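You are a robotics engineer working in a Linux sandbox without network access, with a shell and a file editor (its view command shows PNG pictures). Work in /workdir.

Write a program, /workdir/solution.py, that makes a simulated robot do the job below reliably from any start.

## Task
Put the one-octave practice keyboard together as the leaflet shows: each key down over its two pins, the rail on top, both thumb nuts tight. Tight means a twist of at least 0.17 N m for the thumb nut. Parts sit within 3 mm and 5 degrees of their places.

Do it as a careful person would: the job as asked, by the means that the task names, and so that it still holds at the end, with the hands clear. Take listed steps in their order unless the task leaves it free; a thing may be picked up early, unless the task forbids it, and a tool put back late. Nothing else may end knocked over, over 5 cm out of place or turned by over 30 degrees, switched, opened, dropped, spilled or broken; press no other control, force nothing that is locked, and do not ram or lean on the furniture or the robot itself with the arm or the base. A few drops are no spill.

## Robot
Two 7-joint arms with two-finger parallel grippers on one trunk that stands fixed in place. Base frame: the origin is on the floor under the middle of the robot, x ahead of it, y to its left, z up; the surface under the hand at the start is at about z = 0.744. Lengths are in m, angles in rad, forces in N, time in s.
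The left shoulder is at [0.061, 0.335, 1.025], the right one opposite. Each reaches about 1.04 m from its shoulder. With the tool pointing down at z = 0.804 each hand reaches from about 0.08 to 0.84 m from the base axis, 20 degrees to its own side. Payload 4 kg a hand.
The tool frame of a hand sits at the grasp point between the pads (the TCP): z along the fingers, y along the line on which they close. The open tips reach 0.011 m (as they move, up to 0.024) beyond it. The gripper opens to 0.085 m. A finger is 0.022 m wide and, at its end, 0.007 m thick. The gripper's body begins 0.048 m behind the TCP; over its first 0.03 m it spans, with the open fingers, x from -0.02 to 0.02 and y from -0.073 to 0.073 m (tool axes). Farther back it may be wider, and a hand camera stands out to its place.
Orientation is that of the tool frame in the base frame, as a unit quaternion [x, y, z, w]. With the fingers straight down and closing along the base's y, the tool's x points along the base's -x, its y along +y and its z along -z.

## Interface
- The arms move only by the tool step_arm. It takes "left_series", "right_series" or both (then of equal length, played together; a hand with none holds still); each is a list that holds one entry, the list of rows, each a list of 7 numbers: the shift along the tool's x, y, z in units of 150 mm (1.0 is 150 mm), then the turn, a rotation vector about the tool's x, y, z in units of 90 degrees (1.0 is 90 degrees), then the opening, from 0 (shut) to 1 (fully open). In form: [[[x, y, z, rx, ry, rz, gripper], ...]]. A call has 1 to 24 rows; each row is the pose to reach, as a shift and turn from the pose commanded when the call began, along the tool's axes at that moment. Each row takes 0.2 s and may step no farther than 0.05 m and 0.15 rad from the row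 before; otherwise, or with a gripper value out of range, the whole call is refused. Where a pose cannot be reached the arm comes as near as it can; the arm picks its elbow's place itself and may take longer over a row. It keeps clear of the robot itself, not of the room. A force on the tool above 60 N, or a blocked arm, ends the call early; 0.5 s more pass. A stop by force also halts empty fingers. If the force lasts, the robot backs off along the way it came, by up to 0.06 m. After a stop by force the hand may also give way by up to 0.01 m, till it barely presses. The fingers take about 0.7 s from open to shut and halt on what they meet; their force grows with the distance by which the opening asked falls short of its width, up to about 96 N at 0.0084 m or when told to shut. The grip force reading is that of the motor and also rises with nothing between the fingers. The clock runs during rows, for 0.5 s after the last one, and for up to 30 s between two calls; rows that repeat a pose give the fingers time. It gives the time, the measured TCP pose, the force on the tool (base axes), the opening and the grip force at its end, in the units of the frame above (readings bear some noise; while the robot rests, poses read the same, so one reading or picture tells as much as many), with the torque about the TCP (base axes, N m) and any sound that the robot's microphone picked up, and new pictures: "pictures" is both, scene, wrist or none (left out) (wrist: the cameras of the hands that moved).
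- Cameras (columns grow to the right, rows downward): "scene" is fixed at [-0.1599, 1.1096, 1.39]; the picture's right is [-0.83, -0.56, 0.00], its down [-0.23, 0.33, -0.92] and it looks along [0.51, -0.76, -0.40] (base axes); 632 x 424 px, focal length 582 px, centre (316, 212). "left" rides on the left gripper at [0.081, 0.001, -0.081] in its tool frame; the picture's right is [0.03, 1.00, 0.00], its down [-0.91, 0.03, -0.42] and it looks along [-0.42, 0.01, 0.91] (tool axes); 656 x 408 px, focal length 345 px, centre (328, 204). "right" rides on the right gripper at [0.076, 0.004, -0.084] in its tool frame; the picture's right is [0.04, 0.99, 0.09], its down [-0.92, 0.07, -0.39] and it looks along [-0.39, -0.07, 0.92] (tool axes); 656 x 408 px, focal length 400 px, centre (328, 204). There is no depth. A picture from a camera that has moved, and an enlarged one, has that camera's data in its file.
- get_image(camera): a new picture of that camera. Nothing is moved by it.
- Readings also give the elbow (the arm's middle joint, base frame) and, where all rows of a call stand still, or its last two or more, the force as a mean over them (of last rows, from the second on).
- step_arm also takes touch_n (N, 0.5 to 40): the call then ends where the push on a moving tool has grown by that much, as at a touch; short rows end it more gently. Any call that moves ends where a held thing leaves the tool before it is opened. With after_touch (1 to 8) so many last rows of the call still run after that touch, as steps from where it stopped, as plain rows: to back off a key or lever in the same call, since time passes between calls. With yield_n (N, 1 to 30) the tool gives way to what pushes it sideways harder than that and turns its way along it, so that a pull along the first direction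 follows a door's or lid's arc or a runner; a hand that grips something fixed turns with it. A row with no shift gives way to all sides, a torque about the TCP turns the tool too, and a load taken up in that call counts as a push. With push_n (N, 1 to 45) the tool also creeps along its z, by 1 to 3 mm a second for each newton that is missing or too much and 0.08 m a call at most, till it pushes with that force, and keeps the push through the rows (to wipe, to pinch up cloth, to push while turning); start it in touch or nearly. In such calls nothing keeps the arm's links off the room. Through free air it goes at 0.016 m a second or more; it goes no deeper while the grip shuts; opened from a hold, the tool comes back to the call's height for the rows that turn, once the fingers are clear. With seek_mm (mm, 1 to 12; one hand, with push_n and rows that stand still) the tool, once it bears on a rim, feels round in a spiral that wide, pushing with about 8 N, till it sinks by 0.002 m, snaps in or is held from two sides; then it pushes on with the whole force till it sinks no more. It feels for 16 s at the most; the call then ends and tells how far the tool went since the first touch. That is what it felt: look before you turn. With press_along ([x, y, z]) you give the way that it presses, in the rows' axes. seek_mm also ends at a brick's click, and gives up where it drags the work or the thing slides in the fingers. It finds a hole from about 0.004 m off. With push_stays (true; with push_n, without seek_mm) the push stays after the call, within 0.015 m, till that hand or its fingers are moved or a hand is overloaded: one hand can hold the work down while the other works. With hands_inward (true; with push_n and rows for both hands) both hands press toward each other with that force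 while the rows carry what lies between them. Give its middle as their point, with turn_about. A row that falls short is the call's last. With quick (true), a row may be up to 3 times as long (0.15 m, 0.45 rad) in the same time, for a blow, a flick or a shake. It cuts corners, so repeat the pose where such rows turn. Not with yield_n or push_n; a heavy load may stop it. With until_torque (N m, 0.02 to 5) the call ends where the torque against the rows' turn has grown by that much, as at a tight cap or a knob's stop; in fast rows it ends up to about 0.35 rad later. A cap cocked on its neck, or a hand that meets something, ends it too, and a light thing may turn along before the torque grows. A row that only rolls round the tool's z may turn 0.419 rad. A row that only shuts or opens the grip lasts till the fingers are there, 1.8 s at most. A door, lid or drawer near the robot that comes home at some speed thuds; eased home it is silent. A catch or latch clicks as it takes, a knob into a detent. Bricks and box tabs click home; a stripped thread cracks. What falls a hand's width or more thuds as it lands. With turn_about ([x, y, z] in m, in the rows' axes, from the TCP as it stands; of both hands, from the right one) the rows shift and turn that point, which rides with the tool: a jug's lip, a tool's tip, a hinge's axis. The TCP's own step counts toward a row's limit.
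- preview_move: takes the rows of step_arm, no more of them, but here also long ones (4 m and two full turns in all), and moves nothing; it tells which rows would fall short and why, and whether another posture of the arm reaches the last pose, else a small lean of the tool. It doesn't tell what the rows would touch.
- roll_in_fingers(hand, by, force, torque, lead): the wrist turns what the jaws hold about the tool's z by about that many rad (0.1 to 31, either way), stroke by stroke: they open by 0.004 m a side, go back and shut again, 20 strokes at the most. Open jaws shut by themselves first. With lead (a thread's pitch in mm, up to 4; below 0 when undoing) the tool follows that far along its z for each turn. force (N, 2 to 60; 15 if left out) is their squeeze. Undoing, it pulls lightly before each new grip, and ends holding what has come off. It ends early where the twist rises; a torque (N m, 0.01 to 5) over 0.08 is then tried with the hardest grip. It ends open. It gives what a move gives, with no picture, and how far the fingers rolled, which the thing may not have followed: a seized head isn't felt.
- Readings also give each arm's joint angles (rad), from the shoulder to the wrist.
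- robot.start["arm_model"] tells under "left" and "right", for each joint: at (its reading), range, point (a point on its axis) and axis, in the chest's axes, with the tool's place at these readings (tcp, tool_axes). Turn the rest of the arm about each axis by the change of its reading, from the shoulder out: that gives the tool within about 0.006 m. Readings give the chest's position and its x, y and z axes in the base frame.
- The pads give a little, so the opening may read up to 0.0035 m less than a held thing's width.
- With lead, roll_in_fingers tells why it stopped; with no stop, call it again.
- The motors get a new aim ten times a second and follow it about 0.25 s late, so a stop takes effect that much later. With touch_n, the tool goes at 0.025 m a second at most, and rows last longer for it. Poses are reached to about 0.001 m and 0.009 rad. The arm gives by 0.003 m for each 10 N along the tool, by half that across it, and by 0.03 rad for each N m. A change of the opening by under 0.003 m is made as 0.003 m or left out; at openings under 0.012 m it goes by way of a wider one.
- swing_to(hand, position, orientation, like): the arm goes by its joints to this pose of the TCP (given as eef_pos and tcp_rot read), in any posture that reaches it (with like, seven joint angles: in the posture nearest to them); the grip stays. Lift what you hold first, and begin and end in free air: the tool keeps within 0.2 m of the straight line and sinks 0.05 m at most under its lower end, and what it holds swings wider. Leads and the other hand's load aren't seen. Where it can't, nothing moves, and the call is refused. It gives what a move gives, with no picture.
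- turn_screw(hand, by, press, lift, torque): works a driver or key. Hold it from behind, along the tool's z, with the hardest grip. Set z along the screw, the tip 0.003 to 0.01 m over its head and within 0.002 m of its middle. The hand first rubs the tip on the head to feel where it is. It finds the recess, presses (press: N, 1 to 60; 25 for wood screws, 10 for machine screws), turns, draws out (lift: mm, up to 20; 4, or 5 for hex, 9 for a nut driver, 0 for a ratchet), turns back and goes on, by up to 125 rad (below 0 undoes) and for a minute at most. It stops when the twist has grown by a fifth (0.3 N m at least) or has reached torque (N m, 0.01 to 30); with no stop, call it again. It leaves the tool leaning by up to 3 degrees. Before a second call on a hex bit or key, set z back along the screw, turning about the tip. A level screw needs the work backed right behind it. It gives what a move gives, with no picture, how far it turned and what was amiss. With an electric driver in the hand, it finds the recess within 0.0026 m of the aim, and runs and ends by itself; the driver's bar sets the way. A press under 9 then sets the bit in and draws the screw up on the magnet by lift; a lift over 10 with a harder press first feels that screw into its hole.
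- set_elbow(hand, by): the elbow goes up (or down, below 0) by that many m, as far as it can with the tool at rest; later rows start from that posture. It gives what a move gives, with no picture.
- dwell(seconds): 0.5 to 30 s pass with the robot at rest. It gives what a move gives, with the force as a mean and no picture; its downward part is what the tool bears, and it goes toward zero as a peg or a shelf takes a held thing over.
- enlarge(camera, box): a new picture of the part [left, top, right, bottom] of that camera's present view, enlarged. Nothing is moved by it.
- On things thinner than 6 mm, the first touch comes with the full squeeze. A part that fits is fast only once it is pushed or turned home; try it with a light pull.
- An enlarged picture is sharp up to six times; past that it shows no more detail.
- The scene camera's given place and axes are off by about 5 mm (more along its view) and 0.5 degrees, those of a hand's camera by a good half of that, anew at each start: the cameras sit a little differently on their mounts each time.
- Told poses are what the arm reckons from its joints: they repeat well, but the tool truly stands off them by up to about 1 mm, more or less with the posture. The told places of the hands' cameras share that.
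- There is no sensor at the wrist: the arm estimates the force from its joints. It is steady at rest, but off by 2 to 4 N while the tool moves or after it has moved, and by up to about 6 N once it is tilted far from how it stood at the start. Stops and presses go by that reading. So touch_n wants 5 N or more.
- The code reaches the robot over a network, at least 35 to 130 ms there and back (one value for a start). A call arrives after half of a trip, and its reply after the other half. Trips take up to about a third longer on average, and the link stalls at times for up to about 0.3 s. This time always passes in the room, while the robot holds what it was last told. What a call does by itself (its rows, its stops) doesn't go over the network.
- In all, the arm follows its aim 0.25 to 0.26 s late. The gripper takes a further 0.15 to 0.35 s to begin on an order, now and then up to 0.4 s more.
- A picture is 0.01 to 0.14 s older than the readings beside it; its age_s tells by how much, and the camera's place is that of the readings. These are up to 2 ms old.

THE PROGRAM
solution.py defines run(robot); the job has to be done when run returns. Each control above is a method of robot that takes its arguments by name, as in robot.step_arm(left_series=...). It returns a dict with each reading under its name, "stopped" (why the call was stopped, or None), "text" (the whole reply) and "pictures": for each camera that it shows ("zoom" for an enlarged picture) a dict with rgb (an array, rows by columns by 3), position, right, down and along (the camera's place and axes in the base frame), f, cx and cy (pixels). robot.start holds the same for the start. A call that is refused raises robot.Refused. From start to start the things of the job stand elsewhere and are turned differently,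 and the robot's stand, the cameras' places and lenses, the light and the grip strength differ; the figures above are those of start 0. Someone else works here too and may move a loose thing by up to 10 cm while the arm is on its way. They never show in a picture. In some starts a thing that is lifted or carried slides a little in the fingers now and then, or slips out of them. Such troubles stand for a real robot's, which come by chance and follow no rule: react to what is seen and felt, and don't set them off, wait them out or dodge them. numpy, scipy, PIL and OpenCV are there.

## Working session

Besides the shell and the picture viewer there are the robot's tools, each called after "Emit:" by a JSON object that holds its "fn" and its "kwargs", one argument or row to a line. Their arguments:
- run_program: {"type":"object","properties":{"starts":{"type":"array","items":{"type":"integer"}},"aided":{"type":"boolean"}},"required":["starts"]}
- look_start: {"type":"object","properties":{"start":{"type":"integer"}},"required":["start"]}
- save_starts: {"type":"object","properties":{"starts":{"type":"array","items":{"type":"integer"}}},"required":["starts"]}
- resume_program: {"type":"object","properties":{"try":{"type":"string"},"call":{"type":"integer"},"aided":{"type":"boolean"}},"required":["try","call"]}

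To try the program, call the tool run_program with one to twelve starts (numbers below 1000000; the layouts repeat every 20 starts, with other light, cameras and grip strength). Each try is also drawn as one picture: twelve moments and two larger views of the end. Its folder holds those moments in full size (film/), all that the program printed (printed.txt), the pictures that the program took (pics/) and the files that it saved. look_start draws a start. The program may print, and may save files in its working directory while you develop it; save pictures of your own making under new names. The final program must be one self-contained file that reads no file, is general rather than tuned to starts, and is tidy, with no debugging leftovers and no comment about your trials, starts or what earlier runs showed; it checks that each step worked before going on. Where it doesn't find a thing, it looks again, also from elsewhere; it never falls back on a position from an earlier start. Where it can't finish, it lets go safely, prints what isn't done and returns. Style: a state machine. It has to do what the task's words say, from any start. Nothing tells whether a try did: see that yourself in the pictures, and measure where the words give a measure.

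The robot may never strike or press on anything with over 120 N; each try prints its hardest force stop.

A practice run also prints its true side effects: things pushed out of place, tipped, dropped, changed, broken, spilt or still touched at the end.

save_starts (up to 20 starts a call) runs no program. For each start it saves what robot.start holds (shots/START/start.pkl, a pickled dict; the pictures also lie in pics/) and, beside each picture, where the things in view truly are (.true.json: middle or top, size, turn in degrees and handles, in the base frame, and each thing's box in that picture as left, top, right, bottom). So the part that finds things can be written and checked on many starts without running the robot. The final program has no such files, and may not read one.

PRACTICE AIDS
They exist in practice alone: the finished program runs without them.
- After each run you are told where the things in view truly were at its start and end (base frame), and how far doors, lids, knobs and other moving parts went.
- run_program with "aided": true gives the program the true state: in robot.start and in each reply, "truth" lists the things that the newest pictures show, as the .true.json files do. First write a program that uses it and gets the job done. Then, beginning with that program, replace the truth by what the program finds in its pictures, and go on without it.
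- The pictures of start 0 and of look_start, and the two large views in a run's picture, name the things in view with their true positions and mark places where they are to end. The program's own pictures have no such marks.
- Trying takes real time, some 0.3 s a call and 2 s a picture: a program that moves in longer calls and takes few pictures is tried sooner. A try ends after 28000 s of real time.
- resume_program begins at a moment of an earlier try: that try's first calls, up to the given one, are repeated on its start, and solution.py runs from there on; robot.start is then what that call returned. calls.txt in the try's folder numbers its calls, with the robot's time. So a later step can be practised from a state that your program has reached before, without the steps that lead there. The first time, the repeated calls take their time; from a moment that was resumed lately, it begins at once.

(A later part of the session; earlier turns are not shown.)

```bash
cd /workdir && cat src/40_grips.py
```

```text
# ---------------------------------------------------------------------------------- choosing grips

Grip = namedtuple("Grip", "tool middle width")          # the tool and the fingertips' middle in the part's frame
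Plan = namedtuple("Plan", "cost part hand grip taking opening seat")
PITCHES = (0, -0.15, 0.15, -0.3, 0.3, -0.45, 0.45, -0.6)
HAND_BOXES = np.array([[(-45, -64, -330), (45, 64, -78)], [(40, -35, -125), (108, 35, -62)]]) * MM


def hand_boxes(opening):
    return np.r_[HAND_BOXES, finger_boxes(opening)]


def is_clear(tool, opening, points, ground, room=1.2 * MM):
    """Whether the hand keeps off the points and the ground. The rounded backs of the fingers need no room."""
    boxes = hand_boxes(opening)
    lowest = tool.p[2] + (boxes * tool.R[2]).min(1).sum(1)
    if lowest[:2].min() < ground + 0.025 or lowest.min() < ground + 0.7 * MM:
        return False
    points = tool.inv()(points)
    points = points[(points[:, 2] < fingertip(opening) + room) & (np.abs(points[:, 1]) < 0.11)]
    points = points[np.abs(points[:, 0]) < np.where(points[:, 2] < -0.06, 0.11, 0.022)]
    return (box_distance(points, boxes) > -0.5 * MM).all() and (box_distance(points, boxes[[2, 6]]) > room).all()


def bar_grips(part, quarters, best_x):
    """Grips across a key or the rail from so many quarter turns off its top, with their costs."""
    boxes = part.shape.boxes * part.scale
    front, rear = boxes[:, 0, 0].min(), boxes[:, 1, 0].max()
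    for x, quarter in itertools.product(np.r_[np.linspace(front + 6 * MM, rear - 6 * MM, 24), best_x], quarters):
        across = 1 + quarter % 2
        under_pads = np.clip(x + mm(-14, 0, 14), front, rear)
        cuts = [boxes[(boxes[:, 0, 0] <= at) & (at <= boxes[:, 1, 0])] for at in under_pads]
        widths = [np.ptp(cut[:, :, across]) for cut in cuts]
        if np.ptp(widths) > 0.1 * MM:
            continue
        middle = (cuts[1][:, 0].min(0) + cuts[1][:, 1].max(0)) / 2
        middle = np.array([x, middle[1], middle[2] if across == 2 else boxes[0, 1, 2] / 2 + 0.5 * MM])
        for way, pitch in itertools.product((1, -1), PITCHES):
            R = turn(X * quarter * np.pi / 2) @ facing_down(heading(X * way), pitch)
            cost = abs(x * way - best_x) * 15 if part.name == "rail" else abs(x - best_x) * 15 + 0.6 * (way < 0)
            yield cost + 3 * abs(pitch), Grip(Pose(R, middle - R[:, 2] * fingertip(widths[1])), middle, widths[1])


def nut_grips(part, pitches):
    """Grips across the nut's head, with their costs."""
    width = 2 * NUT_RADIUS * MM * part.scale
    offsets = mm((0, 0), (2, 0), (0, 3), (3.3, 0), (4.3, 0), (3.3, 3))
    for yaw, pitch, (shy, aside) in itertools.product(np.arange(12) * np.pi / 6, pitches, offsets):
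        R, middle = facing_down(yaw, pitch), mm(0, 0, (COLLAR + NUT_TOP) / 2) * part.scale
        tool = Pose(R, middle + R @ [aside, 0, 3.5 * MM - fingertip(width)] + part.pose.R[2] * shy)
        yield 3 * abs(pitch) + 0.1 * abs(wrap(yaw)) + 250 * (shy + aside), Grip(tool, middle, width)


def seating_grips(part):
    """The grips with which the part can be set in its place."""
    if part.name == "nut":
        return nut_grips(part, np.arange(-6, 7) * 0.15)
    return bar_grips(part, [0], 0.025 if part.name == "rail" else 0.035)


def release_height(tool, width, frame):
    """How far above this pose the hand can open without touching the keyboard, or None."""
    near = frame.skin[np.linalg.norm(frame.skin - tool.p, axis=1) < 0.2]
    clear = (up for up in np.arange(0, 18, 0.5) * MM
             if is_clear(tool.shifted(Z * up), width + 0.005, near, frame.pose.p[2], 0.8 * MM)
             and is_clear(tool.shifted(Z * up), width, near, frame.pose.p[2], 0.8 * MM))
    return next(clear, None)


def usable_seat(hand, part, grip, seats, frame):
    """Of the equal seats (in the frame's own axes) one in which the hand can set the part, or None."""
    for seat in sorted(seats, key=lambda seat: -np.trace(frame.pose.R @ seat.R @ part.pose.R.T)):
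        tool = frame.pose @ seat @ grip.tool
        if hand.reaches(tool) and hand.reaches(tool.shifted(Z * 0.07)):
            if release_height(tool, grip.width, frame) is not None:
                return seat
    return None


def surroundings(part, obstacles):
    """The points that the hand has to keep off while it takes the part, and the level of the ground."""
    ground = part.skin[:, 2].min()
    points = np.concatenate([thing.skin for thing in obstacles])
    near = (points[:, 2] > ground + 2 * MM) & (box_distance(part.pose.inv()(points), part.shape.boxes) < 0.16)
    return np.r_[part.skin, points[near]], ground


def ways_to_take(part, grips, hands, obstacles, variety):
    """Plans to take the part from where it lies, the cheapest first. The jaws may come at a slant."""
    points, ground = surroundings(part, obstacles)
    slants = [0] if part.name == "nut" else [0, -0.2, 0.2, -0.4, 0.4]
    options = [(cost + 5 * abs(slant) + narrow + variety * RANDOM.random(), grip, slant, spare)
               for cost, grip in grips if part.pose.R[2] @ grip.tool.R[:, 2] < -0.4
               for slant in slants for spare, narrow in ((0.011, 0), (0.007, 0.5), (0.0045, 1.5))]
    for cost, grip, slant, spare in sorted(options, key=lambda option: option[0]):
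        taking = grip.tool.turned(X * slant, grip.middle)
        tool, opening = part.pose @ taking, grip.width + spare + 0.012 * abs(slant)
        able = [hand for hand in hands if hand.reaches(tool) and hand.reaches(tool.shifted(Z * 0.09))]
        if able and is_clear(tool, opening, points, ground):
            for hand in sorted(able, key=lambda hand: hand.stretch(tool)):
                yield Plan(cost, part, hand, grip, taking, opening, None)


def any_ways_to_take(part, hands, obstacles, variety):
    """Plans to take the part from any side, first those that leave room for the other hand."""
    grips = nut_grips(part, np.arange(-20, 21) * 0.15) if part.name == "nut" else bar_grips(part, range(4), -0.062)
    return itertools.islice(ways_to_take(part, grips, hands, obstacles, variety), 200)


def plan_direct(part, seats, hands, frame, obstacles, variety):
    """A plan to take the part and seat it with one grip, or None."""
    for plan in ways_to_take(part, seating_grips(part), hands, obstacles, variety):
        seat = usable_seat(plan.hand, part, plan.grip, seats, frame)
        if seat is not None:
            return plan._replace(seat=seat)
    return None


def plan_hand_over(giving, taker, seats, frame):
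    """A plan for the other hand to take the part, with the part where the two hands meet; or None."""
    giver, place = giving.hand, np.array([min(frame.pose.p[0] - 0.06, 0.44), 0, frame.pose.p[2] + 0.15])
    in_the_way = giving.grip.tool(surface_points(hand_boxes(giving.grip.width + 0.012), 10 * MM))
    turns = [turn(Z * yaw) @ turn(X * roll) for yaw in np.arange(12) * np.pi / 6 for roll in np.arange(16) * np.pi / 8]
    for cost, grip in sorted(seating_grips(giving.part), key=lambda option: option[0]):
        if box_distance(grip.tool.inv()(in_the_way), hand_boxes(grip.width + 0.016)).min() < 0.025:
            continue
        seat = usable_seat(taker, giving.part, grip, seats, frame)
        pointing = np.transpose([giving.grip.tool.R[:, 2], grip.tool.R[:, 2]])
        easy = np.transpose([-0.7 * Z - Y * giver.side, -0.7 * Z - Y * taker.side])
        for R in sorted(turns, key=lambda R: -np.sum(R @ pointing * easy) - 0.01 * R[0, 0])[:8] if seat else ():
            part = giving.part.at(Pose(R, place - R @ (grip.middle + giving.grip.middle) / 2))
            tools = part.pose @ giving.grip.tool, part.pose @ grip.tool
            apart = (tools[0](-Z * WRIST) - tools[1](-Z * WRIST))[1] * giver.side > 0.25
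            if apart and giver.reaches(tools[0]) and taker.reaches(tools[1]):
                return Plan(cost, part, taker, grip, grip.tool, grip.width + 0.016, seat)
    return None


def plan_tip_over(plan, obstacles):
    """Where to set a nut down again so that it lies a quarter turn nearer to upright, or None."""
    nut = plan.part
    hinge, middle = (nut.pose @ plan.grip.tool).R[:, 1], nut.pose(plan.grip.middle)
    for way in (1, -1):
        tipped = nut.at(nut.pose.turned(hinge * way * np.pi / 2, middle))
        rest = tipped.pose.shifted(Z * (nut.skin[:, 2].min() - tipped.skin[:, 2].min()))
        tool = rest @ plan.grip.tool
        if rest.R[2, 2] > nut.pose.R[2, 2] + 0.7 and plan.hand.reaches(tool):
            if is_clear(tool, plan.opening, *surroundings(nut.at(rest), obstacles)):
                return rest
    return None


def free_place(plan, frame, others):
    """Where to put the part aside: the emptiest spot beside the frame, with the tool above it."""
    part, hand, hold = plan.part, plan.hand, plan.grip.tool
    R = part.pose.R
    if part.name != "nut":
        lying = [frame.pose.R @ turn(Z * yaw) @ turn(X * roll) for yaw in (0, np.pi) for roll in rolls("black")]
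        R = max(lying, key=lambda R: np.sum(R @ hold.R * facing_down(0)))

    def room(spot):
        return hand.reaches(spot @ hold, 0.69), min(thing.distance(part.at(spot)) for thing in [frame] + others)

    return max((Pose(R, frame.point(-20, y * hand.side, 20)) for y in range(150, 460, 5)), key=room)


def useful_shifts(part, hands, frame, obstacles):
    """Shifts that take a hemmed-in part to where it can be gripped, roughly the best first."""
    yaw, middle = heading(part.pose.R[:, 0]), part.skin.mean(0)
    eighths, lengths = (range(8), [0.04]) if part.name == "nut" else ((0, 4), (0.04, 0.08, 0.12, 0.2))

    def crowding(shift):
        return max(0, *(-thing.distance(part.at(part.pose.shifted(shift + Z * 3 * MM))) for thing in obstacles))

    def promise(shift):
        before, after = (abs(frame.pose.inv()(at)[0] - 0.01) for at in (middle, middle + shift))
        blocked = any(crowding(shift * t) > crowding(0) + 3 * MM for t in (0.25, 0.5, 0.75, 1))
        if blocked or after > max(0.14, before):
            return 0
        ways = any_ways_to_take(part.at(part.pose.shifted(0.85 * shift)), hands, obstacles, 0)
        return sum(0.75 - way.hand.stretch(way.part.pose @ way.taking) for way in ways) * RANDOM.uniform(0.5, 1)

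    shifts = [turn(Z * (yaw + k * np.pi / 4)) @ X * length for k in eighths for length in lengths]
    promises = np.array([promise(shift) for shift in shifts])
    return [shifts[k] for k in np.argsort(-promises) if promises[k] > 0]


def plan_push(part, hands, frame, obstacles):
    """A hand, the pose of its shut fingers behind the part and their shift to push it into the open; or None."""
    points, ground = surroundings(part, obstacles)
    for shift in useful_shifts(part, hands, frame, obstacles):
        way = unit(shift)
        end = part.skin[part.skin @ way < (part.skin @ way).min() + 4 * MM]
        for _ in range(200):
            tips = end.mean(0) - way * 0.021 + np.cross(Z, way) * RANDOM.normal(0, 4 * MM)
            tips[2] = RANDOM.uniform(end[:, 2].min() + 2 * MM, end[:, 2].max() - 4 * MM)
            tool = Pose(facing_down(heading(way) + RANDOM.integers(4) * np.pi / 2), tips + Z * fingertip(0))
            poses = [tool.shifted((shift + way * 0.008) * t) for t in np.linspace(0, 1, 10)]
            for hand in sorted(hands, key=lambda hand: hand.stretch(tool)):
                if is_clear(tool, 0, points, ground) and all(
                        hand.reaches(pose) and is_clear(pose, 0, points[len(part.skin):], ground) for pose in poses):
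                    return hand, tool, poses[-1].p - tool.p
    return None
```

```bash
cd /workdir && sed -n 1,290p src/50_job.py
```

```text
# ----------------------------------------------------------------------------------------- the job

Step = namedtuple("Step", "title name seats guide_top")
State = Enum("State", "CALIBRATE SURVEY CHOOSE MAKE_ROOM TAKE HAND_OVER SET_DOWN SEAT CHECK PRESS HOLD_FRAME "
                      "TIGHTEN WITHDRAW RECOVER END")
ROUGH_TABLE = 0.744
CARRY_HEIGHT = 0.092
NUT_TORQUE = 0.35
NUT_PITCH = 1.0
SETBACKS_PER_STEP = 12


def leaflet(scale):
    """The steps in the leaflet's order. A step's seats are equal poses of its part on the frame."""
    def seats(x, y, z, yaws=(0,)):
        return [Pose(turn(Z * yaw), mm(x, y, z) * scale) for yaw in yaws]

    steps = []
    for note, seat in WHITE_SEATS.items():
        steps.append(Step(f"key {note}", note, seats(0, PIN_Y[seat], BED), PIN_TOP))
        if note not in "CF":
            steps.append(Step(f"black key left of {note}", "black", seats(0, PIN_Y[seat - 1], BED), PIN_TOP))
    steps.append(Step("rail", "rail", seats(STUD_X, 0, CHEEK_TOP, (-np.pi / 2, np.pi / 2)), STUD_TOP))
    for side, y in (("right", -STUD_Y), ("left", STUD_Y)):
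        steps.append(Step(f"{side} thumb nut", "nut", seats(STUD_X, y, THREAD_TOP, np.arange(12) * np.pi / 6), STUD_TOP))
    return steps


def misfit(part, seat):
    """How far the part's ends are off a seat (in the base frame): along it, across it and upward."""
    ends = np.outer(part.shape.boxes[0, :, 0] * part.scale, X)
    offsets = (seat.inv() @ part.pose)(ends) - ends
    if part.name == "nut":
        offsets[:, :2] = offsets.mean(0)[:2]
    return np.abs(offsets).max(0)


class Assembly:
    """The state machine. Each state is a method that does one thing and returns the next state."""

    def __init__(self, robot):
        self.robot = robot
        self.hands = [Hand(robot, "left"), Hand(robot, "right")]
        self.frame = self.level = None
        self.steps = leaflet(1.0)
        self.done, self.setbacks = 0, 0
        self.boards, self.loose, self.released = {}, [], False
        self.plan = self.next_plan = self.hemmed_in = self.first_hold = self.hold = self.rest = self.last_seen = None

    def run(self):
        state = State.CALIBRATE
        while state is not State.END:
            state = self.advance(state)
        if self.done < len(self.steps):
            print("Not done:", ", ".join(step.title for step in self.steps[self.done:]))

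    def advance(self, state):
        try:
            return getattr(self, state.name.lower())()
        except (Setback, self.robot.Refused) as setback:
            print(f"{self.step.title}, {state.name}: {setback}")
            if isinstance(setback, Slip):
                self.last_seen, self.released = self.plan.hand.pose.p, True
            return State.RECOVER if self.setbacks <= SETBACKS_PER_STEP + 4 else State.END

    @property
    def step(self):
        return self.steps[min(self.done, len(self.steps) - 1)]

    def other(self, hand):
        return self.hands[hand is self.hands[0]]

    def obstacles(self, part):
        return [thing for thing in (self.frame, *self.boards.values(), *self.loose) if thing and thing is not part]

    # Moving about and looking

    def raised(self, tool, load):
        """The pose lifted so far that the fingers and the load (points in the tool frame) pass over everything."""
        lowest = tool(np.r_[load, [[0, 0, 0.032]]])[:, 2].min()
        return tool.shifted(Z * max(0, self.frame.pose.p[2] + CARRY_HEIGHT - lowest))

    def cross(self, hand, goal, load):
        """Goes up and over to the goal, or to above it if it is low.

        The tool turns round only while it points down, and keeps in front of the leaflet.
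        """
        start, end = self.raised(hand.aim, load), self.raised(goal, load)
        first, last = (self.raised(plumb(pose), load) if pose.R[2, 2] > -0.5 else pose for pose in (start, end))
        sweeps = len(load) > 0 and first.R[:, 0] @ last.R[:, 0] < 0.7
        detour = []
        for pose in (first, last):
            x, _, z = self.frame.pose.inv()(pose.p)
            too_far = x + 0.04 if sweeps else x - 0.05
            if too_far > 0.02 and z < 0.27:
                detour.append(pose.shifted(-self.frame.pose.R[:, 0] * too_far))
        hand.go(start, stride=0.015)
        hand.go(*(pose for pose in (first, *detour, last) if pose not in (start, end)), end)

    def travel(self, hand, goal, load=np.zeros((0, 3))):
        try:
            self.cross(hand, goal, load)
        except Stuck:
            hand.unwind()
            self.cross(hand, goal, load)

    def park(self, hand):
        if np.linalg.norm(hand.pose.p - hand.home.p) > 0.02:
            self.travel(hand, hand.home)
        if hand.wound_up:
            hand.unwind()

    def make_way_for(self, hand):
        self.park(self.other(hand))
        if hand.wound_up:
            self.park(hand)

    def look(self, hand, target, distance=0.37, yaw=0.0, pitch=-0.3):
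        """A view of the target, with the camera at that yaw from the frame's; none if it is out of reach."""
        pose = hand.viewpoint(target, distance, heading(self.frame.pose.R[:, 0]) + yaw, pitch)
        if pose is None:
            return []
        self.make_way_for(hand)
        self.travel(hand, hand.aim)
        hand.opening = WIDEST
        self.travel(hand, pose)
        return [hand.snap()]

    def reach_down(self, hand, tool):
        """Lowers the shut fingers to that pose or until they touch, and gives the distance that is left."""
        self.make_way_for(hand)
        self.travel(hand, hand.aim)
        hand.opening = 0
        self.travel(hand, tool)
        hand.go(tool.shifted(Z * 0.028), stride=0.015)
        return hand.feel(tool, force=6)

    def track_frame(self, views, others=()):
        """Measures the frame's place anew, and tells whether the views show it."""
        for spread in (0, 3, 15, 15, 40, 40, 40, 60, 60, 60):
            frame = self.frame
            if spread:
                frame, _ = search(frame, views, (spread, spread, 0, 0, 0, 4 * spread), others, rounds=10)
            guess = Pose(turn(Z * heading(frame.pose.R[:, 0])), [*frame.pose.p[:2], self.level])
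            frame = fit(frame, views, (2, 1.5, 1, 0.7, 0.5), (3, 3, 1, 1.5, 1.5, 20), others, guess)
            if support(frame, views, others) > 0.6:
                self.frame = frame
                return True
        return False

    def in_seat(self, part, step):
        limits = mm(2.5, 2.5, 7.5) if step.name == "nut" else mm(2.5, 1.7, 1.7)
        return any((misfit(part, self.frame.pose @ seat) < limits).all() for seat in step.seats)

    def missing(self, counts=lambda part: True):
        known = Counter(part.name for part in self.loose if counts(part))
        return Counter(step.name for step in self.steps[self.done:]) - known

    def scan(self, place):
        """Looks at a place from three sides and renews what is known to lie there; gives doubtful sightings."""
        x, y, _ = self.frame.pose.inv()(place) / MM
        hand = self.hands[int(place[1] < 0.03)]
        x, y = RANDOM.normal((x, y), 15 * (self.setbacks > 1))
        views = sum((self.look(hand, self.frame.point(x + dx, y + dy * hand.side, 25))
                     for dx, dy in ((-45, -88), (70, 0), (-45, 88))), [])
        if not views:
            return []
        if abs(y) < 250:
            self.track_frame(views, self.loose)
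            part, _ = self.measure_seated(self.step, views, self.frame)
            if self.released and self.in_seat(part, self.step) and quality(part, views, [self.frame]) > 0.6:
                self.loose.append(part)
                return []
        self.boards = {side: find_board(side, self.frame, views) or self.boards.get(side) for side in (1, -1)}
        faint, hints = [], []
        for part in [part for part in self.loose if in_sight(part, views, self.frame)]:
            refitted = fit(part, views, (1, 1, 1), (1, 1, 1, 10, 10, 10), [self.frame])
            value = quality(refitted, views, [self.frame])
            if value < sure_from(part) or not beyond_doubt(part):
                self.loose.remove(part)
                if value > sure_from(part) - 0.1:
                    faint.append(part)
        for kind in (STICKER_HUE, ["black"], ["rail"], ["nut"]):
            wanted = Counter(name for name in self.missing(beyond_doubt).elements() if name in kind)
            if wanted:
                sure, doubtful = find_parts(wanted, self.frame, views, self.loose)
                self.loose += sure
                hints += doubtful[:1]
        self.loose += [part for part in faint if not any(part.overlaps(thing, 0.15) for thing in self.loose)]
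        return hints

    # States

    def calibrate(self):
        """Finds the frame, and views it from all round with each hand to calibrate the cameras."""
        for hand in self.hands:
            hand.camera.error = Pose()
            hand.go(Pose(hand.aim.R, [*hand.aim.p[:2], hand.home.p[2]]), hand.home)
        hand = self.hands[0]
        for x, y in ((0.5, 0.07), (0.62, 0.1), (0.4, 0.1), (0.5, 0.28), (0.45, -0.12)):
            hand.go(hand.viewpoint(np.array([x, y, ROUGH_TABLE + 0.025]), 0.42, 0))
            view = hand.snap()
            self.frame = find_frame(view, ROUGH_TABLE)
            if support(self.frame, [view]) > 0.6:
                break
        else:
            raise Setback("the frame is not in sight")
        views, sightings = [view], [self.frame]
        for hand in self.hands:
            middle = self.frame.point(-20, 0, 25)
            away = heading(middle - hand.shoulder) - heading(self.frame.pose.R[:, 0])
            for distance, yaw, pitch in ((0.32, -2 * hand.side, 0.35), (0.27, 0, -0.2), (0.32, 2 * hand.side, 0.35)):
                for view in self.look(hand, middle, distance, away + yaw, pitch):
                    seen = max((sight_frame(self.frame, view) for _ in range(2)), key=lambda seen: support(seen, [view]))
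                    if support(seen, [view]) > 0.55:
                        views.append(view)
                        sightings.append(seen)
        self.frame = calibrate(views, sightings)
        if len(views) < 6 or min(support(self.frame, [view]) for view in views) < 0.5:
            raise Setback("the views of the frame do not agree")
        self.level, self.steps = self.frame.pose.p[2], leaflet(self.frame.scale)
        return State.SURVEY

    def survey(self):
        """Looks round, first where the part was last, then ever farther off, until all parts are known."""
        places = [self.frame.point(x, y, 0) for x, y in (
            (-20, 200), (-20, 430), (-20, -200), (-20, -430), (-20, 0), (220, -400), (220, 400),
            (0, -640), (0, 640), (-170, -300), (-170, 300), (-170, 0), (130, 0), (240, -620), (240, 620))]
        if self.last_seen is not None:
            places = sorted(places + [self.last_seen], key=lambda place: np.linalg.norm(place - self.last_seen))
        hints, followed = [], []
        for count in itertools.count():
            hints = sorted((part for part in hints if self.missing()[part.name]), key=lambda part: part.certainty)
            if not self.missing() or not places:
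                break
            if hints and len(followed) < 4 and (count >= 4 or self.last_seen is not None):
                followed.append(hints.pop())
                places.insert(0, followed[-1].skin.mean(0))
            hints += self.scan(places.pop(0))
        if all(part.name != self.step.name for part in self.loose):
            likely = [part for part in hints + followed if part.name == self.step.name and part.certainty > 0.5]
            self.loose += sorted(likely, key=lambda part: part.certainty)[-1:]
        self.last_seen = None
        return State.CHOOSE

    def choose(self):
        """Decides which part to take for this step, with which hand and how."""
        step, variety = self.step, 0.12 * self.setbacks ** 1.5
        parts = [part for part in self.loose if part.name == step.name]
        if not parts:
            self.setbacks = min(self.setbacks + 3, SETBACKS_PER_STEP)
            raise Setback("the part is not to be found")
        for part in parts:
            if self.in_seat(part, step):
                self.loose.remove(part)
                return self.seated()
        parts = [part for part in parts if self.frame.hides(part.skin - Z * 0.1, part.pose.p + Z * 9).any()] or parts
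        plans = [plan_direct(part, step.seats, self.hands, self.frame, self.obstacles(part), variety) for part in parts]
        self.next_plan = self.rest = None
        if any(plans):
            self.plan = min(filter(None, plans),
                            key=lambda plan: plan.cost - 40 * plan.part.pose.p[2] - plan.part.certainty)
            return State.TAKE
        for part in parts:
            for self.plan in any_ways_to_take(part, self.hands, self.obstacles(part), variety):
                if part.name == "nut":
                    self.rest = plan_tip_over(self.plan, self.obstacles(part))
                else:
                    self.next_plan = plan_hand_over(self.plan, self.other(self.plan.hand), step.seats, self.frame)
                if self.rest or self.next_plan:
                    return State.TAKE
        self.hemmed_in = parts[RANDOM.integers(len(parts))]
        return State.MAKE_ROOM

    def make_room(self):
        """Frees a part that cannot be gripped as needed: puts it or a neighbour aside, or pushes it into the open."""
        wanted = self.hemmed_in
        for part in sorted((part for part in self.loose if wanted.distance(part) < 0.012), key=wanted.distance):
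            for self.plan in any_ways_to_take(part, self.hands, self.obstacles(part), 0.2 * self.setbacks):
                self.rest = free_place(self.plan, self.frame, self.loose)
                return State.TAKE
        push = plan_push(wanted, self.hands, self.frame, self.obstacles(wanted))
        self.loose.remove(wanted)
        self.last_seen = wanted.skin.mean(0)
        if push is None:
            raise Setback("there is no way to grip the part")
        hand, tool, shift = push
        self.last_seen += shift / 2
        if self.reach_down(hand, tool) > 0.004:
            raise Setback("the fingers met something on their way down")
```

```bash
cd /workdir && sed -n 291,560p src/50_job.py; cat dev/build.sh dev/final.py dev/debug.py
```

```text
        hand.feel(hand.aim.shifted(shift), force=7)
        return State.RECOVER

    def look_closely(self, plan, side_view, others):
        """The part as the hand sees it from a little way off."""
        views = [side_view, plan.hand.snap()]
        part = refine(plan.part, views, others)
        if part.name == "nut":
            rival = settle_any_way(part, views, others, ["nut"])
            better = rival.certainty > max(quality(part, views, others) + 0.08, sure_from(rival))
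            if better and can_lie_there(rival, self.frame, others):
                self.loose.append(squared_up(rival, lean=0.05))
                raise Setback("the nut lies otherwise than it seemed")
        value = support(part, views[1:], others)
        if value < 0.6 or value + colour_match(part, views[1:], others) < 1.25:
            raise Setback("the part is no longer where it was")
        part.certainty = plan.part.certainty
        return part

    def grasp(self, plan, part):
        hand, tool = plan.hand, part.pose @ plan.taking
        hand.feel(tool @ Pose(p=-Z * 0.022))
        if hand.feel(tool) > 0.003:
            raise Setback("the fingers met something on their way to the part")
        if not hand.squeeze(plan.grip.width):
            hand.set_fingers(plan.opening)
            raise Setback("the fingers did not close on the part")
        self.plan = plan
        self.hold = self.first_hold = plan.grip.tool @ Pose(p=tool.inv()(hand.pose.p) * [1, 0, 1])

    def take(self):
        """Looks at the part from close by, grips it and lifts it."""
        plan, hand = self.plan, self.plan.hand
        self.make_way_for(hand)
        self.loose.remove(plan.part)
        self.last_seen = plan.part.pose.p
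        hover = plan.part.pose @ plan.taking @ Pose(p=-Z * 0.04)
        hand.opening = plan.opening
        self.travel(hand, min((hover @ Pose(p=Y * aside) for aside in (-0.04, 0.04)), key=hand.stretch))
        side_view = hand.snap()
        hand.go(Pose(hover.R, [*hover.p[:2], max(hover.p[2], hand.aim.p[2])]))
        hand.feel(hover)
        part = self.look_closely(plan, side_view, [self.frame] + self.loose)
        elsewhere = np.linalg.norm(part.pose(plan.grip.middle) - plan.part.pose(plan.grip.middle)) > 0.002
        if elsewhere and not is_clear(part.pose @ plan.taking, plan.opening, *surroundings(part, self.obstacles(part))):
            self.loose.append(part)
            return State.CHOOSE
        self.grasp(plan, part)
        self.travel(hand, hand.aim, self.load())
        return State.HAND_OVER if self.next_plan else State.SET_DOWN if self.rest else State.SEAT

    def load(self):
        return self.plan.part.at(self.hold.inv()).skin

    def hand_over(self):
        """Passes the part to the other hand, which takes it by its top."""
        giving, taking = self.plan, self.next_plan
        self.travel(giving.hand, taking.part.pose @ giving.grip.tool, self.load())
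        view = giving.hand.snap()
        self.measure_grip(view)
        part = taking.part.at(giving.hand.pose @ self.hold.inv())
        taking.hand.opening = taking.opening
        far_off = [part.pose @ taking.taking @ Pose(p=(0, aside, -0.14)) for aside in (-0.06, 0.06)]
        self.travel(taking.hand, max(far_off, key=lambda pose: np.linalg.norm(pose.p - giving.hand.pose(-Z * WRIST))))
        side_view = taking.hand.snap()
        taking = taking._replace(part=drooped(part, giving.grip, [view, side_view]))
        hover = taking.part.pose @ taking.taking @ Pose(p=-Z * 0.04)
        try:
            taking.hand.go(hover, stride=0.015)
            self.grasp(taking, self.look_closely(taking, side_view, []))
        except Setback:
            taking.hand.move(hover @ Pose(p=-Z * 0.12), stride=0.015)
            raise
        self.next_plan = None
        giving.hand.set_fingers(giving.grip.width + 0.016)
        giving.hand.go(giving.hand.aim @ Pose(p=-Z * 0.14), stride=0.015)
        self.park(giving.hand)
        return State.SEAT

    def set_down(self):
        """Lowers the part until it touches and lets go: at its place of rest or, as a last resort, where it is."""
        hand, grip = self.plan.hand, self.plan.grip
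        if self.setbacks <= SETBACKS_PER_STEP + 1:
            self.travel(hand, self.rest @ self.hold, self.load())
        hand.feel(hand.aim.shifted(Z * (self.level - 0.003 - hand.aim(self.load())[:, 2].min())), force=6)
        hand.set_fingers(grip.width + 0.008)
        self.last_seen = hand.pose.p
        hand.go(hand.aim @ Pose(p=-Z * 0.03), stride=0.01)
        return State.RECOVER

    def measure_grip(self, view):
        """Measures how the part lies in the fingers, where it may have slid, and gives it."""
        expected, as_gripped = self.plan.part.at(view.tool @ self.hold.inv()), view.tool @ self.first_hold.inv()
        jaws = np.abs(self.hold.R[:, 1])
        leeway = (0.4, 0.4, 0.4, 15, 15, 15) if expected.name == "nut" else (2, 2, 2, 20, 20, 20)
        fits = []
        for slide in (0, 2, 5, 5, 10, 10):
            part = expected
            if slide:
                part, _ = search(part, [view], np.r_[slide * (1.05 - jaws), slide * 25 * (jaws + 0.05)], rounds=7)
            part = fit(part, [view], (1.5, 1.5, 1, 1, 0.7, 0.5), leeway, guess=as_gripped)
            fits.append((support(part, [view]) - 0.02 * (slide > 0), part))
            value, part = max(fits, key=lambda entry: entry[0])
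            if value > 0.78 and slide:
                break
        if value < 0.55:
            raise Setback("the part does not show in the fingers")
        self.hold = part.pose.inv() @ view.tool
        return part

    def seated_tool(self):
        return self.frame.pose @ self.plan.seat @ self.hold

    def seat(self):
        """Lines the part up above its pins or studs, lowers it over them and lets go."""
        hand, step = self.plan.hand, self.step
        rise = step.guide_top * MM * self.frame.scale - self.plan.seat.p[2]
        self.travel(hand, self.seated_tool(), self.load())
        for attempt in range(10):
            view = hand.snap()
            part = self.measure_grip(view)
            if not self.track_frame([view], [part]):
                raise Setback("the frame is not where it was")
            above = self.seated_tool().shifted(Z * (rise + 0.005))
            if np.linalg.norm(above.p - hand.aim.p) > 0.002:
                hand.go(Pose(above.R, [*above.p[:2], max(above.p[2], hand.aim.p[2])]))
                if hand.feel(above) > 0.003:
                    raise Setback("something is in the way above the frame")
                continue
            hand.go(above)
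            if self.lower(rise):
                hand.set_fingers(self.plan.grip.width + 0.005)
                self.last_seen, self.released = hand.pose.p, True
                hand.go(hand.aim.shifted(Z * 0.06), stride=0.012)
                return State.CHECK
            hand.go(Pose(hand.aim.R, [*hand.aim.p[:2], above.p[2]]), stride=0.01)
        raise Setback("the part does not go down")

    def lower(self, rise):
        """Lowers the part as far as the fingers can go, and tells whether it went there."""
        hand, tool = self.plan.hand, self.seated_tool()
        up = release_height(tool, self.plan.grip.width, self.frame)
        if up is None:
            raise Setback("the fingers have no room at the seat")
        if self.step.name == "nut":
            if hand.feel(tool.shifted(Z * up), force=6) > 0.003:
                hand.play([hand.aim] * 3, push_n=8, seek_mm=2.5, press_along=(-Z @ hand.aim.R).tolist())
            return hand.pose.p[2] - tool.p[2] < up + 0.0035
        if hand.feel(tool.shifted(Z * max(up, rise - 0.012)), force=7) > 0.003:
            return False
        self.measure_grip(hand.snap())
        if np.linalg.norm(self.seated_tool().minus(tool) * [1, 1, 1, 0.05, 0.05, 0.05]) > 0.003:
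            return False
        return hand.feel(tool.shifted(Z * up), force=9) < 0.005

    def measure_seated(self, step, views, frame):
        """The part of that step as the views show it on its pins or studs, and the fit's support."""
        part = Part(step.name, frame.pose @ step.seats[0], frame.scale)
        lifted, _ = search(part, views, (0.5, 0.3, 6, 0, 0 if step.name == "nut" else 30, 0), [frame], rounds=5)
        fits = [fit(start, views, (1.5, 1, 1, 0.7), (1, 0.7, 3, 10, 10, 5), [frame]) for start in (part, lifted)]
        return max(((part, support(part, views, [frame]) - 0.03 * k) for k, part in enumerate(fits)), key=lambda e: e[1])

    def check(self):
        """Looks whether the part sits in its place."""
        view = self.plan.hand.snap()
        self.track_frame([view], [Part(self.step.name, self.frame.pose @ self.plan.seat, self.frame.scale)])
        part, value = self.measure_seated(self.step, [view], self.frame)
        if value > 0.55 and self.in_seat(part, self.step):
            return self.seated()
        if value > 0.55 and self.setbacks < 2 and self.step.name != "nut":
            self.setbacks += 1
            return State.PRESS
        raise Setback("the part does not show in its place")

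    def press(self):
        """Presses a part that has stuck on its pins down with the shut fingers."""
        hand = self.plan.hand
        hand.set_fingers(0)
        hand.feel(self.seated_tool().shifted(Z * 0.005))
        hand.go(hand.aim.shifted(Z * 0.06), stride=0.012)
        hand.set_fingers(0.02)
        return State.CHECK

    def seated(self):
        return State.HOLD_FRAME if self.step.name == "nut" else self.step_done(self.step.seats[0])

    def step_done(self, seat):
        shape = self.frame.shape.joined(SHAPES[self.step.name], Pose(seat.R, seat.p / self.frame.scale))
        self.frame = Part("frame", self.frame.pose, self.frame.scale, shape)
        self.done, self.setbacks, self.last_seen, self.released = self.done + 1, 0, None, False
        return State.WITHDRAW if self.done == len(self.steps) else State.CHOOSE

    def hold_frame(self):
        """Holds the frame down by the cheek opposite the nut, so that it cannot turn along with it."""
        hand = self.hands[int(self.step.seats[0].p[1] > 0)]
        R = self.frame.pose.R @ turn(-X * 0.35 * hand.side) @ facing_down(0)
        tools = [Pose(R, self.frame.point(x, 88 * hand.side, CHEEK_TOP) - R[:, 2] * fingertip(0)) for x in (-70, 60)]
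        tool = min(tools, key=lambda tool: abs(hand.stretch(tool) - 0.48))
        self.last_seen = self.frame.pose(self.step.seats[0].p)
        if self.reach_down(hand, tool.shifted(-Z * 0.008)) > 0.016:
            raise Setback("the fingers met something above the cheek")
        hand.play([hand.aim] * 6, push_n=15, push_stays=True, press_along=(-Z @ hand.aim.R).tolist())
        return State.TIGHTEN

    def tighten(self):
        """Takes the nut on its stud from straight above and turns it until the twist has held twice."""
        frame, stud = self.frame, self.step.seats[0]
        hand = self.hands[int(stud.p[1] < 0)]
        width = 2 * NUT_RADIUS * MM * frame.scale
        grip = Pose(facing_down(0), Z * ((COLLAR + 2) * MM * frame.scale + fingertip(width)))
        home = Pose(p=[*stud.p[:2], (CHEEK_TOP + RAIL_TOP) * MM * frame.scale])
        hand.opening = width + 0.011
        self.travel(hand, frame.pose @ stud @ grip)
        view = hand.snap()
        self.track_frame([view], [Part("nut", frame.pose @ stud, frame.scale)])
        nut, _ = self.measure_seated(self.step, [view], self.frame)
        height = np.clip(nut.pose.p[2] - self.frame.pose.p[2], home.p[2], stud.p[2])
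        tool = self.frame.pose @ Pose(p=[*stud.p[:2], height]) @ grip
        hand.go(tool.shifted(Z * 0.02))
        if hand.feel(tool) > 0.003:
            raise Setback("the fingers met something on their way to the nut")
        stops, torque = 0, max(NUT_TORQUE - 0.03 * self.setbacks, 0.26)
        for _ in range(10):
            hand.read(self.robot.roll_in_fingers(
                hand=hand.name, by=3 if stops else 14, force=20, torque=torque, lead=NUT_PITCH))
            stops += any(sign in (hand.reply["stopped"] or "") for sign in ("rose to the torque", "turns too hard"))
            if stops == 2 or hand.gap < width or hand.pose.p[2] < (self.frame.pose @ home @ grip).p[2] - 0.004:
                break
        hand.set_fingers(width + 0.011)
        hand.go(hand.aim.shifted(Z * 0.04), stride=0.012)
        view = hand.snap()
        self.track_frame([view], [Part("nut", self.frame.pose @ home, frame.scale)])
        nut, value = self.measure_seated(self.step._replace(seats=[home]), [view], self.frame)
        self.travel(self.other(hand), self.other(hand).aim)
        if stops < 2 or value < 0.5 or misfit(nut, self.frame.pose @ home).max() > 0.002:
            raise Setback("the nut is not tight on the rail")
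        return self.step_done(home)

    def withdraw(self):
        """Takes both hands clear of the work."""
        for hand in self.hands:
            self.park(hand)
        return State.END

    def recover(self):
        """After a setback: sets down what is held, draws the hands back and starts the step afresh."""
        self.setbacks += 1
        if self.level is None:
            return State.CALIBRATE if self.setbacks < 4 else State.END
        for hand in self.hands:
            if not hand.gripping and hand.pose.p[2] < self.level + 0.1:
                hand.move(hand.aim @ Pose(p=-Z * 0.03), stride=0.01)
        if self.plan and self.plan.hand.gripping:
            self.park(self.other(self.plan.hand))
            origin = self.plan.part.pose
            lay_well = origin.R[2, 2] > 0.98 and origin.p[2] < self.level + 0.02 and self.plan.cost < 1
            self.rest = origin if lay_well and self.rest is not origin else free_place(self.plan, self.frame, self.loose)
            return State.SET_DOWN
        return State.SURVEY if self.setbacks <= SETBACKS_PER_STEP else State.WITHDRAW


#!/bin/sh
cd /workdir; cat src/*.py $@ > solution.py; python -m py_compile solution.py; wc -l solution.py
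def run(robot):
    Assembly(robot).run()
import pickle,time,os,traceback,warnings
warnings.filterwarnings('ignore','Gimbal')
np.set_printoptions(precision=2,suppress=True,linewidth=200)
RESUME=None
HOOK=None
SETB=[0];MAXSETB=5
LOG=[];TXT=[];NOW=[0,0]
def note(*a): TXT.append('%4d %6.1f '%tuple(NOW)+' '.join(str(x) for x in a))
_print=print
def print(*a): _print(*a);note('PRINT',*a)
def mark(*P): LOG[-1]['parts']+=[(p.name,p.pose.R,p.pose.p,p.scale) for p in P]
def desc(p): return '%s(%.0f %.0f %.0f h%.0f t%.0f q%.2f)'%(p.name,*(p.pose.p*1000),np.degrees(heading(p.pose.R[:,0])),np.degrees(np.arccos(np.clip(p.pose.R[2,2],-1,1))),p.certainty)
class Spy:
    def __init__(s,r): s.r=r;s.start=r.start;s.Refused=r.Refused
    def __getattr__(s,n):
        def f(**k):
            r=getattr(s.r,n)(**k);NOW[0]+=1;NOW[1]=r.get('time_s',NOW[1])
            ex=[l for l in r['text'].split('\n') if not l.startswith(('left','right','chest','time','stop','truth','pic','the pic'))]
            if r['stopped'] or n!='step_arm' or (ex and not r['pictures']): note('   ',n,(r['stopped'] or '')[:110],ex,[r.get(h+'_eef_pos') for h in('left','right') if h+'_series' in k or k.get('hand')==h])
            return r
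        return f
def wrapm(cls,name,after):
    old=getattr(cls,name)
    def f(s,*a,**k):
        b=dict(s.__dict__);b['loose']=list(b.get('loose',[]));r=old(s,*a,**k);after(s,r,b,*a,**k);return r
    setattr(cls,name,f)
STATE=['']
def _snap(s,v,b):
    p=s.reply['pictures'][s.name];LOG.append(dict(tag=STATE[0],hand=s.name,pic=p,gap=s.gap,parts=[],truth=s.reply.get('truth')));v.n=len(LOG)-1
wrapm(Hand,'snap',_snap)
wrapm(Hand,'play',lambda s,r,b,P,**k: r or s.reply['stopped'] or note('    SHORT',s.name,P[-1].p,s.pose.minus(P[-1])*1000,s.reply[s.name+'_joint angles']))
wrapm(Hand,'squeeze',lambda s,r,b,w: note('    squeeze pic',len(LOG)-1,'%.1f'%(w*1000),s.gap,s.reply[s.name+'_finger_force'],s.reply[s.name+'_contact_force']))
wrapm(Assembly,'measure_grip',lambda s,r,b,v: (mark(r),note('    grip pic',v.n,s.hold.minus(s.plan.grip.tool)*1000,'%.2f'%support(r,[v]))))
wrapm(Assembly,'track_frame',lambda s,r,b,V,o=(): (mark(s.frame),note('    frame pic',V[-1].n,r,s.frame.pose.minus(b['frame'].pose)*1000,'%.2f'%support(s.frame,V,o))))
wrapm(Assembly,'measure_seated',lambda s,r,b,st,V,f: (mark(r[0]),note('    seated pic',V[-1].n,st.name,misfit(r[0],f.pose@st.seats[0])*1000,(f.pose@st.seats[0]).inv()(r[0].pose.p)*1000,'%.2f col %.2f'%(r[1],_cm(r[0],V,[f])))))
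wrapm(Assembly,'scan',lambda s,r,b,p,*a: (mark(*s.loose),note('    scan pic',len(LOG)-1,p,'new',*[desc(q) for q in s.loose if q not in b['loose']],'gone',*[desc(q) for q in b['loose'] if q not in s.loose],'hints',*[desc(q) for q in r],*[desc(q) for k,q in s.boards.items() if q and not b['boards'].get(k)])))
wrapm(Assembly,'lower',lambda s,r,b,*a: note('    lower',r,s.plan.hand.pose.minus(s.seated_tool())*1000,s.plan.hand.reply[s.plan.hand.name+'_contact_force']))
_cm=colour_match
def colour_match(part,views,others,required=()):
    r=_cm(part,views,others,required)
    if not required: mark(part);note('    close pic',views[0].n,desc(part),'sup %.2f col %.2f'%(support(part,views,others),r))
    return r
_rf=refine
def refine(part,views,others):
    r=_rf(part,views,others);LOG[views[0].n]['parts'].append((r.name,r.pose.R,r.pose.p,r.scale));note('    refine',r.pose.minus(part.pose)*1000,'%.2f'%support(r,views[:1],others));return r
def _plan(p): return '%s %s cost %.2f x %.0f rot %s slant %.2f open %.1f'%(desc(p.part),p.hand.name,p.cost,p.grip.middle[0]*1000,Rotation.from_matrix(p.grip.tool.R@np.diag([1,-1,-1])).as_euler('XZY').round(2),np.linalg.norm(p.taking.minus(p.grip.tool)[3:]),p.opening*1000)
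wrapm(Assembly,'make_room',lambda s,r,b: r is State.TAKE and note('    plan ASIDE',_plan(s.plan),s.rest.p))
wrapm(Assembly,'choose',lambda s,r,b: r is State.TAKE and note('    plan',_plan(s.plan),'THEN '+_plan(s.next_plan) if s.next_plan else '','TIP' if s.rest else ''))
def P2(p): return None if p is None else (p.R,p.p)
def freeze(a,state):
    pl=lambda p: p and (p.cost,(p.part.name,P2(p.part.pose)),a.hands.index(p.hand),(P2(p.grip.tool),p.grip.middle,p.grip.width),P2(p.taking),p.opening,P2(p.seat))
    return dict(boards={s:(b.name,P2(b.pose)) for s,b in a.boards.items() if b},state=state.name,frame=a.frame and (P2(a.frame.pose),a.frame.scale),level=a.level,done=a.done,setbacks=a.setbacks,loose=[(p.name,P2(p.pose)) for p in a.loose],plan=pl(a.plan),next_plan=pl(a.next_plan),rest=P2(a.rest),hold=P2(a.hold),last_seen=a.last_seen,hands=[(P2(h.camera.mount),P2(h.camera.error),h.opening,h.gripping) for h in a.hands])
def thaw(a,d):
    Q=lambda p: p and Pose(*p);k=d['frame'][1];a.frame=Part('frame',Q(d['frame'][0]),k);a.steps=leaflet(k)
    for i in range(d['done']): a.step_done(a.step.seats[0].shifted(Z*(-.005 if a.step.name=='nut' else 0)))
    a.level,a.setbacks,a.last_seen,a.rest=d['level'],d['setbacks'],d['last_seen'],Q(d['rest']);a.loose=[Part(n,Q(p),k) for n,p in d['loose']]
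    def pl(p):
        if not p:return None
        part=Part(p[1][0],Q(p[1][1]),k);part=([q for q in a.loose if np.allclose(q.pose.p,part.pose.p)]+[part])[0]
        return Plan(p[0],part,a.hands[p[2]],Grip(Q(p[3][0]),*p[3][1:]),Q(p[4]),p[5],Q(p[6]))
    a.plan,a.next_plan=pl(d['plan']),pl(d['next_plan']);a.hold=a.first_hold=Q(d.get('hold')) or a.plan and a.plan.grip.tool
    for p in a.loose:p.certainty=.85
    a.boards={s:Part(n,Q(p),k) for s,(n,p) in d.get('boards',{}).items()}
    for h,(m,e,o,g) in zip(a.hands,d['hands']): h.camera.mount,h.camera.error,h.opening,h.gripping=Q(m),Q(e),o,g
    return State[d['state']]
def run(robot):
    snaps={}
    if RESUME:
        old=pickle.load(open('/workdir/runs/%s/out.pkl'%RESUME[0],'rb'));robot.start['pictures']=old['pictures'];NOW[0]=RESUME[1]
    a=Assembly(Spy(robot));state=thaw(a,old['snaps'][RESUME[1]]) if RESUME else State.CALIBRATE
    t0=time.time();c0=time.process_time()
    try:
        while state is not State.END:
            if HOOK: state=HOOK(a,state)
            if state is State.END: break
            STATE[0]=state.name+' '+a.step.title;note(STATE[0],*[h.joints[[0,1,2,5,6]] for h in a.hands] if state.name in('SEAT','CHOOSE','HAND_OVER','SET_DOWN') else '');snaps.setdefault(NOW[0],freeze(a,state));n=a.setbacks
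            state=a.advance(state)
            if state is State.RECOVER: note('SETBACK');SETB[0]+=1
            if SETB[0]>MAXSETB: print('DEV ABORT');break
        print('DONE',a.done,'pics',len(LOG),'real %.0f cpu %.0f'%(time.time()-t0,time.process_time()-c0))
    finally:
        open('log.txt','w').write('\n'.join(TXT)+'\n')
        for e in LOG: e['pic']=dict(e['pic'],rgb=cv2.imencode('.png',e['pic']['rgb'])[1])
        pickle.dump(dict(log=LOG,snaps=snaps,start={k:v for k,v in robot.start.items() if k!='pictures'},pictures=robot.start['pictures'],cams={h.name:[P2(h.camera.mount),P2(h.camera.error)] for h in a.hands}),open('out.pkl','wb'))
```

```bash
cd /workdir && cat dev/t_plan.py; cat dev/exp10.py; cat dev/many.py dev/exp9.py; ls dev; timeout 560 python dev/t_plan.py 2>&1 | tail -40
```

```text
exec(open('dev/lib.py').read())
exec(open('dev/debug.py').read())
import types
def one(s):
    V,cams,T,f=calibrated(s);txt='%d:'%s;L=[];t=time.time()
    for name,hand,most in(('D','left',7),('black','right',5),('rail','right',1),('nut','right',2)):
        W=[v for v in V if v.hand==hand and v.tag in('survey','extra','find')]
        L+=find_parts(Counter(list(STICKER_HUE) if name=='D' else [name]*most),f,W,L)[0]
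    txt+=' find %.0fs'%(time.time()-t);t=time.time()
    a=Assembly(types.SimpleNamespace(start=load(s)['start']));a.frame=f;a.steps=leaflet(f.scale);a.loose=L;a.level=f.pose.p[2]
    for i in range(15):
        try:
            st=a.choose();txt+="" if st is State.TAKE else " !!"+st.name;p=a.plan;a.loose.remove(p.part)
            if a.next_plan or p.cost>1.3: txt+='\n     '+a.step.title+TXT[-1][20:]
            elif p.cost>.3: txt+=' %s/%s %.1f'%(p.part.name,p.hand.name[0],p.cost)
        except Setback as e: txt+='\n     FAIL %s %s'%(a.step.title,e)
        a.step_done(a.step.seats[0])
    return txt+' plan %.0fs'%(time.time()-t)
from multiprocessing import Pool
with Pool(2) as p:
    for t in p.imap(one,[int(a) for a in sys.argv[1:]] or STARTS):_print(t,flush=True)
MAXSETB=70
DROPPED=set();RNG=[None]
def HOOK(a,state):
    try: return HOOK2(a,state)
    except Setback as e: print('hook',e);a.last_seen=a.plan.hand.pose.p;return State.RECOVER
def HOOK2(a,state):
    if RNG[0] is None: RNG[0]=np.random.default_rng(int(a.hands[0].pose.p[0]*1e4))
    if a.setbacks>9: print('GIVE UP');return State.END
    if state is State.SEAT and a.done not in DROPPED:
        DROPPED.add(a.done)
        if a.done<12 and RNG[0].random()<.62: return state
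        hand=a.plan.hand;P=hand.path([a.raised(a.seated_tool(),a.load())],.01)
        if hand.aim.R[:,0]@P[-1].R[:,0]<.7 and a.step.name!='nut':
            a.travel(hand,Pose(P[-1].R,(hand.aim.p+P[-1].p)/2),a.load());P=hand.path([P[-1]],.01)
        f=RNG[0].uniform(.15,1);hand.go(P[int(f*len(P))])
        hand.set_fingers(a.plan.grip.width+.012);hand.play([hand.aim]*4)
        note('DROP',a.step.title,'%.2f'%f,a.frame.pose.inv()(hand.pose.p)*1000);a.last_seen=hand.pose.p;a.released=True
        return State.RECOVER
    return state
MAXSETB=14
def HOOK(a,state):
    if state is State.CHOOSE and a.done==0: a.done=12
    if state is State.TIGHTEN: note('helper',[h.reply[h.name+'_contact_force'] for h in a.hands])
    return state
ba0.py
base0.py
build.sh
cal.pkl
crop.py
data.py
debug.py
drops.pkl
ed.py
exp1.py
exp10.py
exp2.py
exp3.py
exp4.py
exp5.py
exp6.py
exp7.py
exp8.py
exp9.py
final.py
fit0.pkl
fit0.py
geo0.py
lab.npy
lay.py
lg.sh
lib.py
lq.sh
many.py
mkdrops.py
mont.py
parts.pkl
show.py
survey_run.py
t_111.py
t_board.py
t_cal.py
t_close.py
t_col.py
t_drop.py
t_find.py
t_g1.py
t_g2.py
t_h2.py
t_h3.py
t_ho.py
t_lab.py
t_mat.py
t_n1.py
t_n2.py
t_n3.py
t_n4.py
t_n5.py
t_n6.py
t_n7.py
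t_n8.py
t_nut.py
t_plan.py
t_w.py
t_x.py
0: find 71s
     FAIL left thumb nut the part is not to be found plan 1s
1: find 13s plan 1s
2: find 33s
     black key left of B black(460 -112 760 h8 t108 q0.63) right cost 1.28 x -81 rot [1.57 0.   0.  ] slant 0.20 open 40.2 THEN black(463 -8 888 h0 t45 q0.00) left cost 0.00 x 35 rot [0. 0. 0.] slant 0.00 open 28.1  plan 1s
3: find 11s plan 1s
4: find 16s
     FAIL left thumb nut the part is not to be found plan 1s
5: find 20s
     black key left of B black(471 42 741 h26 t88 q0.81) left cost 1.19 x -16 rot [1.57 0.   0.  ] slant 0.00 open 21.6 THEN black(468 5 881 h180 t45 q0.00) right cost 1.11 x 79 rot [ 0.    0.   -0.15] slant 0.00 open 27.6  nut/r 0.4 plan 1s
6: find 17s
     right thumb nut nut(566 -332 746 h18 t90 q0.86) right cost 2.41 x 0 rot [-0.75  1.57  0.  ] slant 0.00 open 33.7  
     FAIL left thumb nut the part is not to be found plan 1s
7: find 12s nut/r 0.4 plan 1s
8: find 30s plan 1s
9: find 32s black/r 0.4 black/r 0.4 black/r 0.4 black/r 0.5 nut/r 0.4 plan 2s
10: find 14s nut/r 0.4 plan 1s
11: find 13s plan 1s
12: find 13s
     key C C(394 620 749 h-28 t88 q0.83) left cost 0.00 x -62 rot [1.57 0.   0.  ] slant 0.00 open 25.7 THEN C(426 5 887 h180 t45 q0.00) right cost 0.45 x 35 rot [ 0.    0.   -0.15] slant 0.00 open 27.7  plan 1s
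13: find 18s
     key C C(524 579 757 h4 t89 q0.77) left cost 0.00 x -62 rot [1.57 0.   0.  ] slant 0.00 open 26.5 THEN C(437 6 896 h180 t45 q0.00) right cost 1.22 x 56 rot [ 0.   0.  -0.3] slant 0.00 open 28.4  black/r 0.4 black/r 0.9 black/r 1.0
     FAIL left thumb nut the part is not to be found plan 2s
14: find 14s
     FAIL left thumb nut the part is not to be found plan 1s
15: find 13s black/l 1.1 black/r 0.9 black/r 0.4 black/r 0.4
     black key left of B black(610 -132 747 h159 t0 q0.91) right cost 1.50 x 35 rot [0. 0. 0.] slant 0.20 open 21.8   nut/r 0.9 plan 2s
16: find 12s plan 1s
17: find 26s nut/r 0.4 plan 1s
18: find 56s black/r 0.5 plan 2s
19: find 16s plan 1s
40: find 47s
     black key left of B black(448 -137 758 h-29 t89 q0.85) right cost 0.00 x -62 rot [1.57 0.   0.  ] slant 0.00 open 37.6 THEN black(454 -8 887 h0 t45 q0.00) left cost 0.00 x 35 rot [0. 0. 0.] slant 0.00 open 28.0 
     FAIL left thumb nut the part is not to be found plan 1s
42: find 15s
     black key left of B black(457 -90 772 h5 t178 q0.87) right cost 0.41 x -90 rot [3.14 0.   0.  ] slant 0.00 open 23.1 THEN black(467 -8 895 h0 t90 q0.00) left cost 0.00 x 35 rot [0. 0. 0.] slant 0.00 open 28.1  plan 1s
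```

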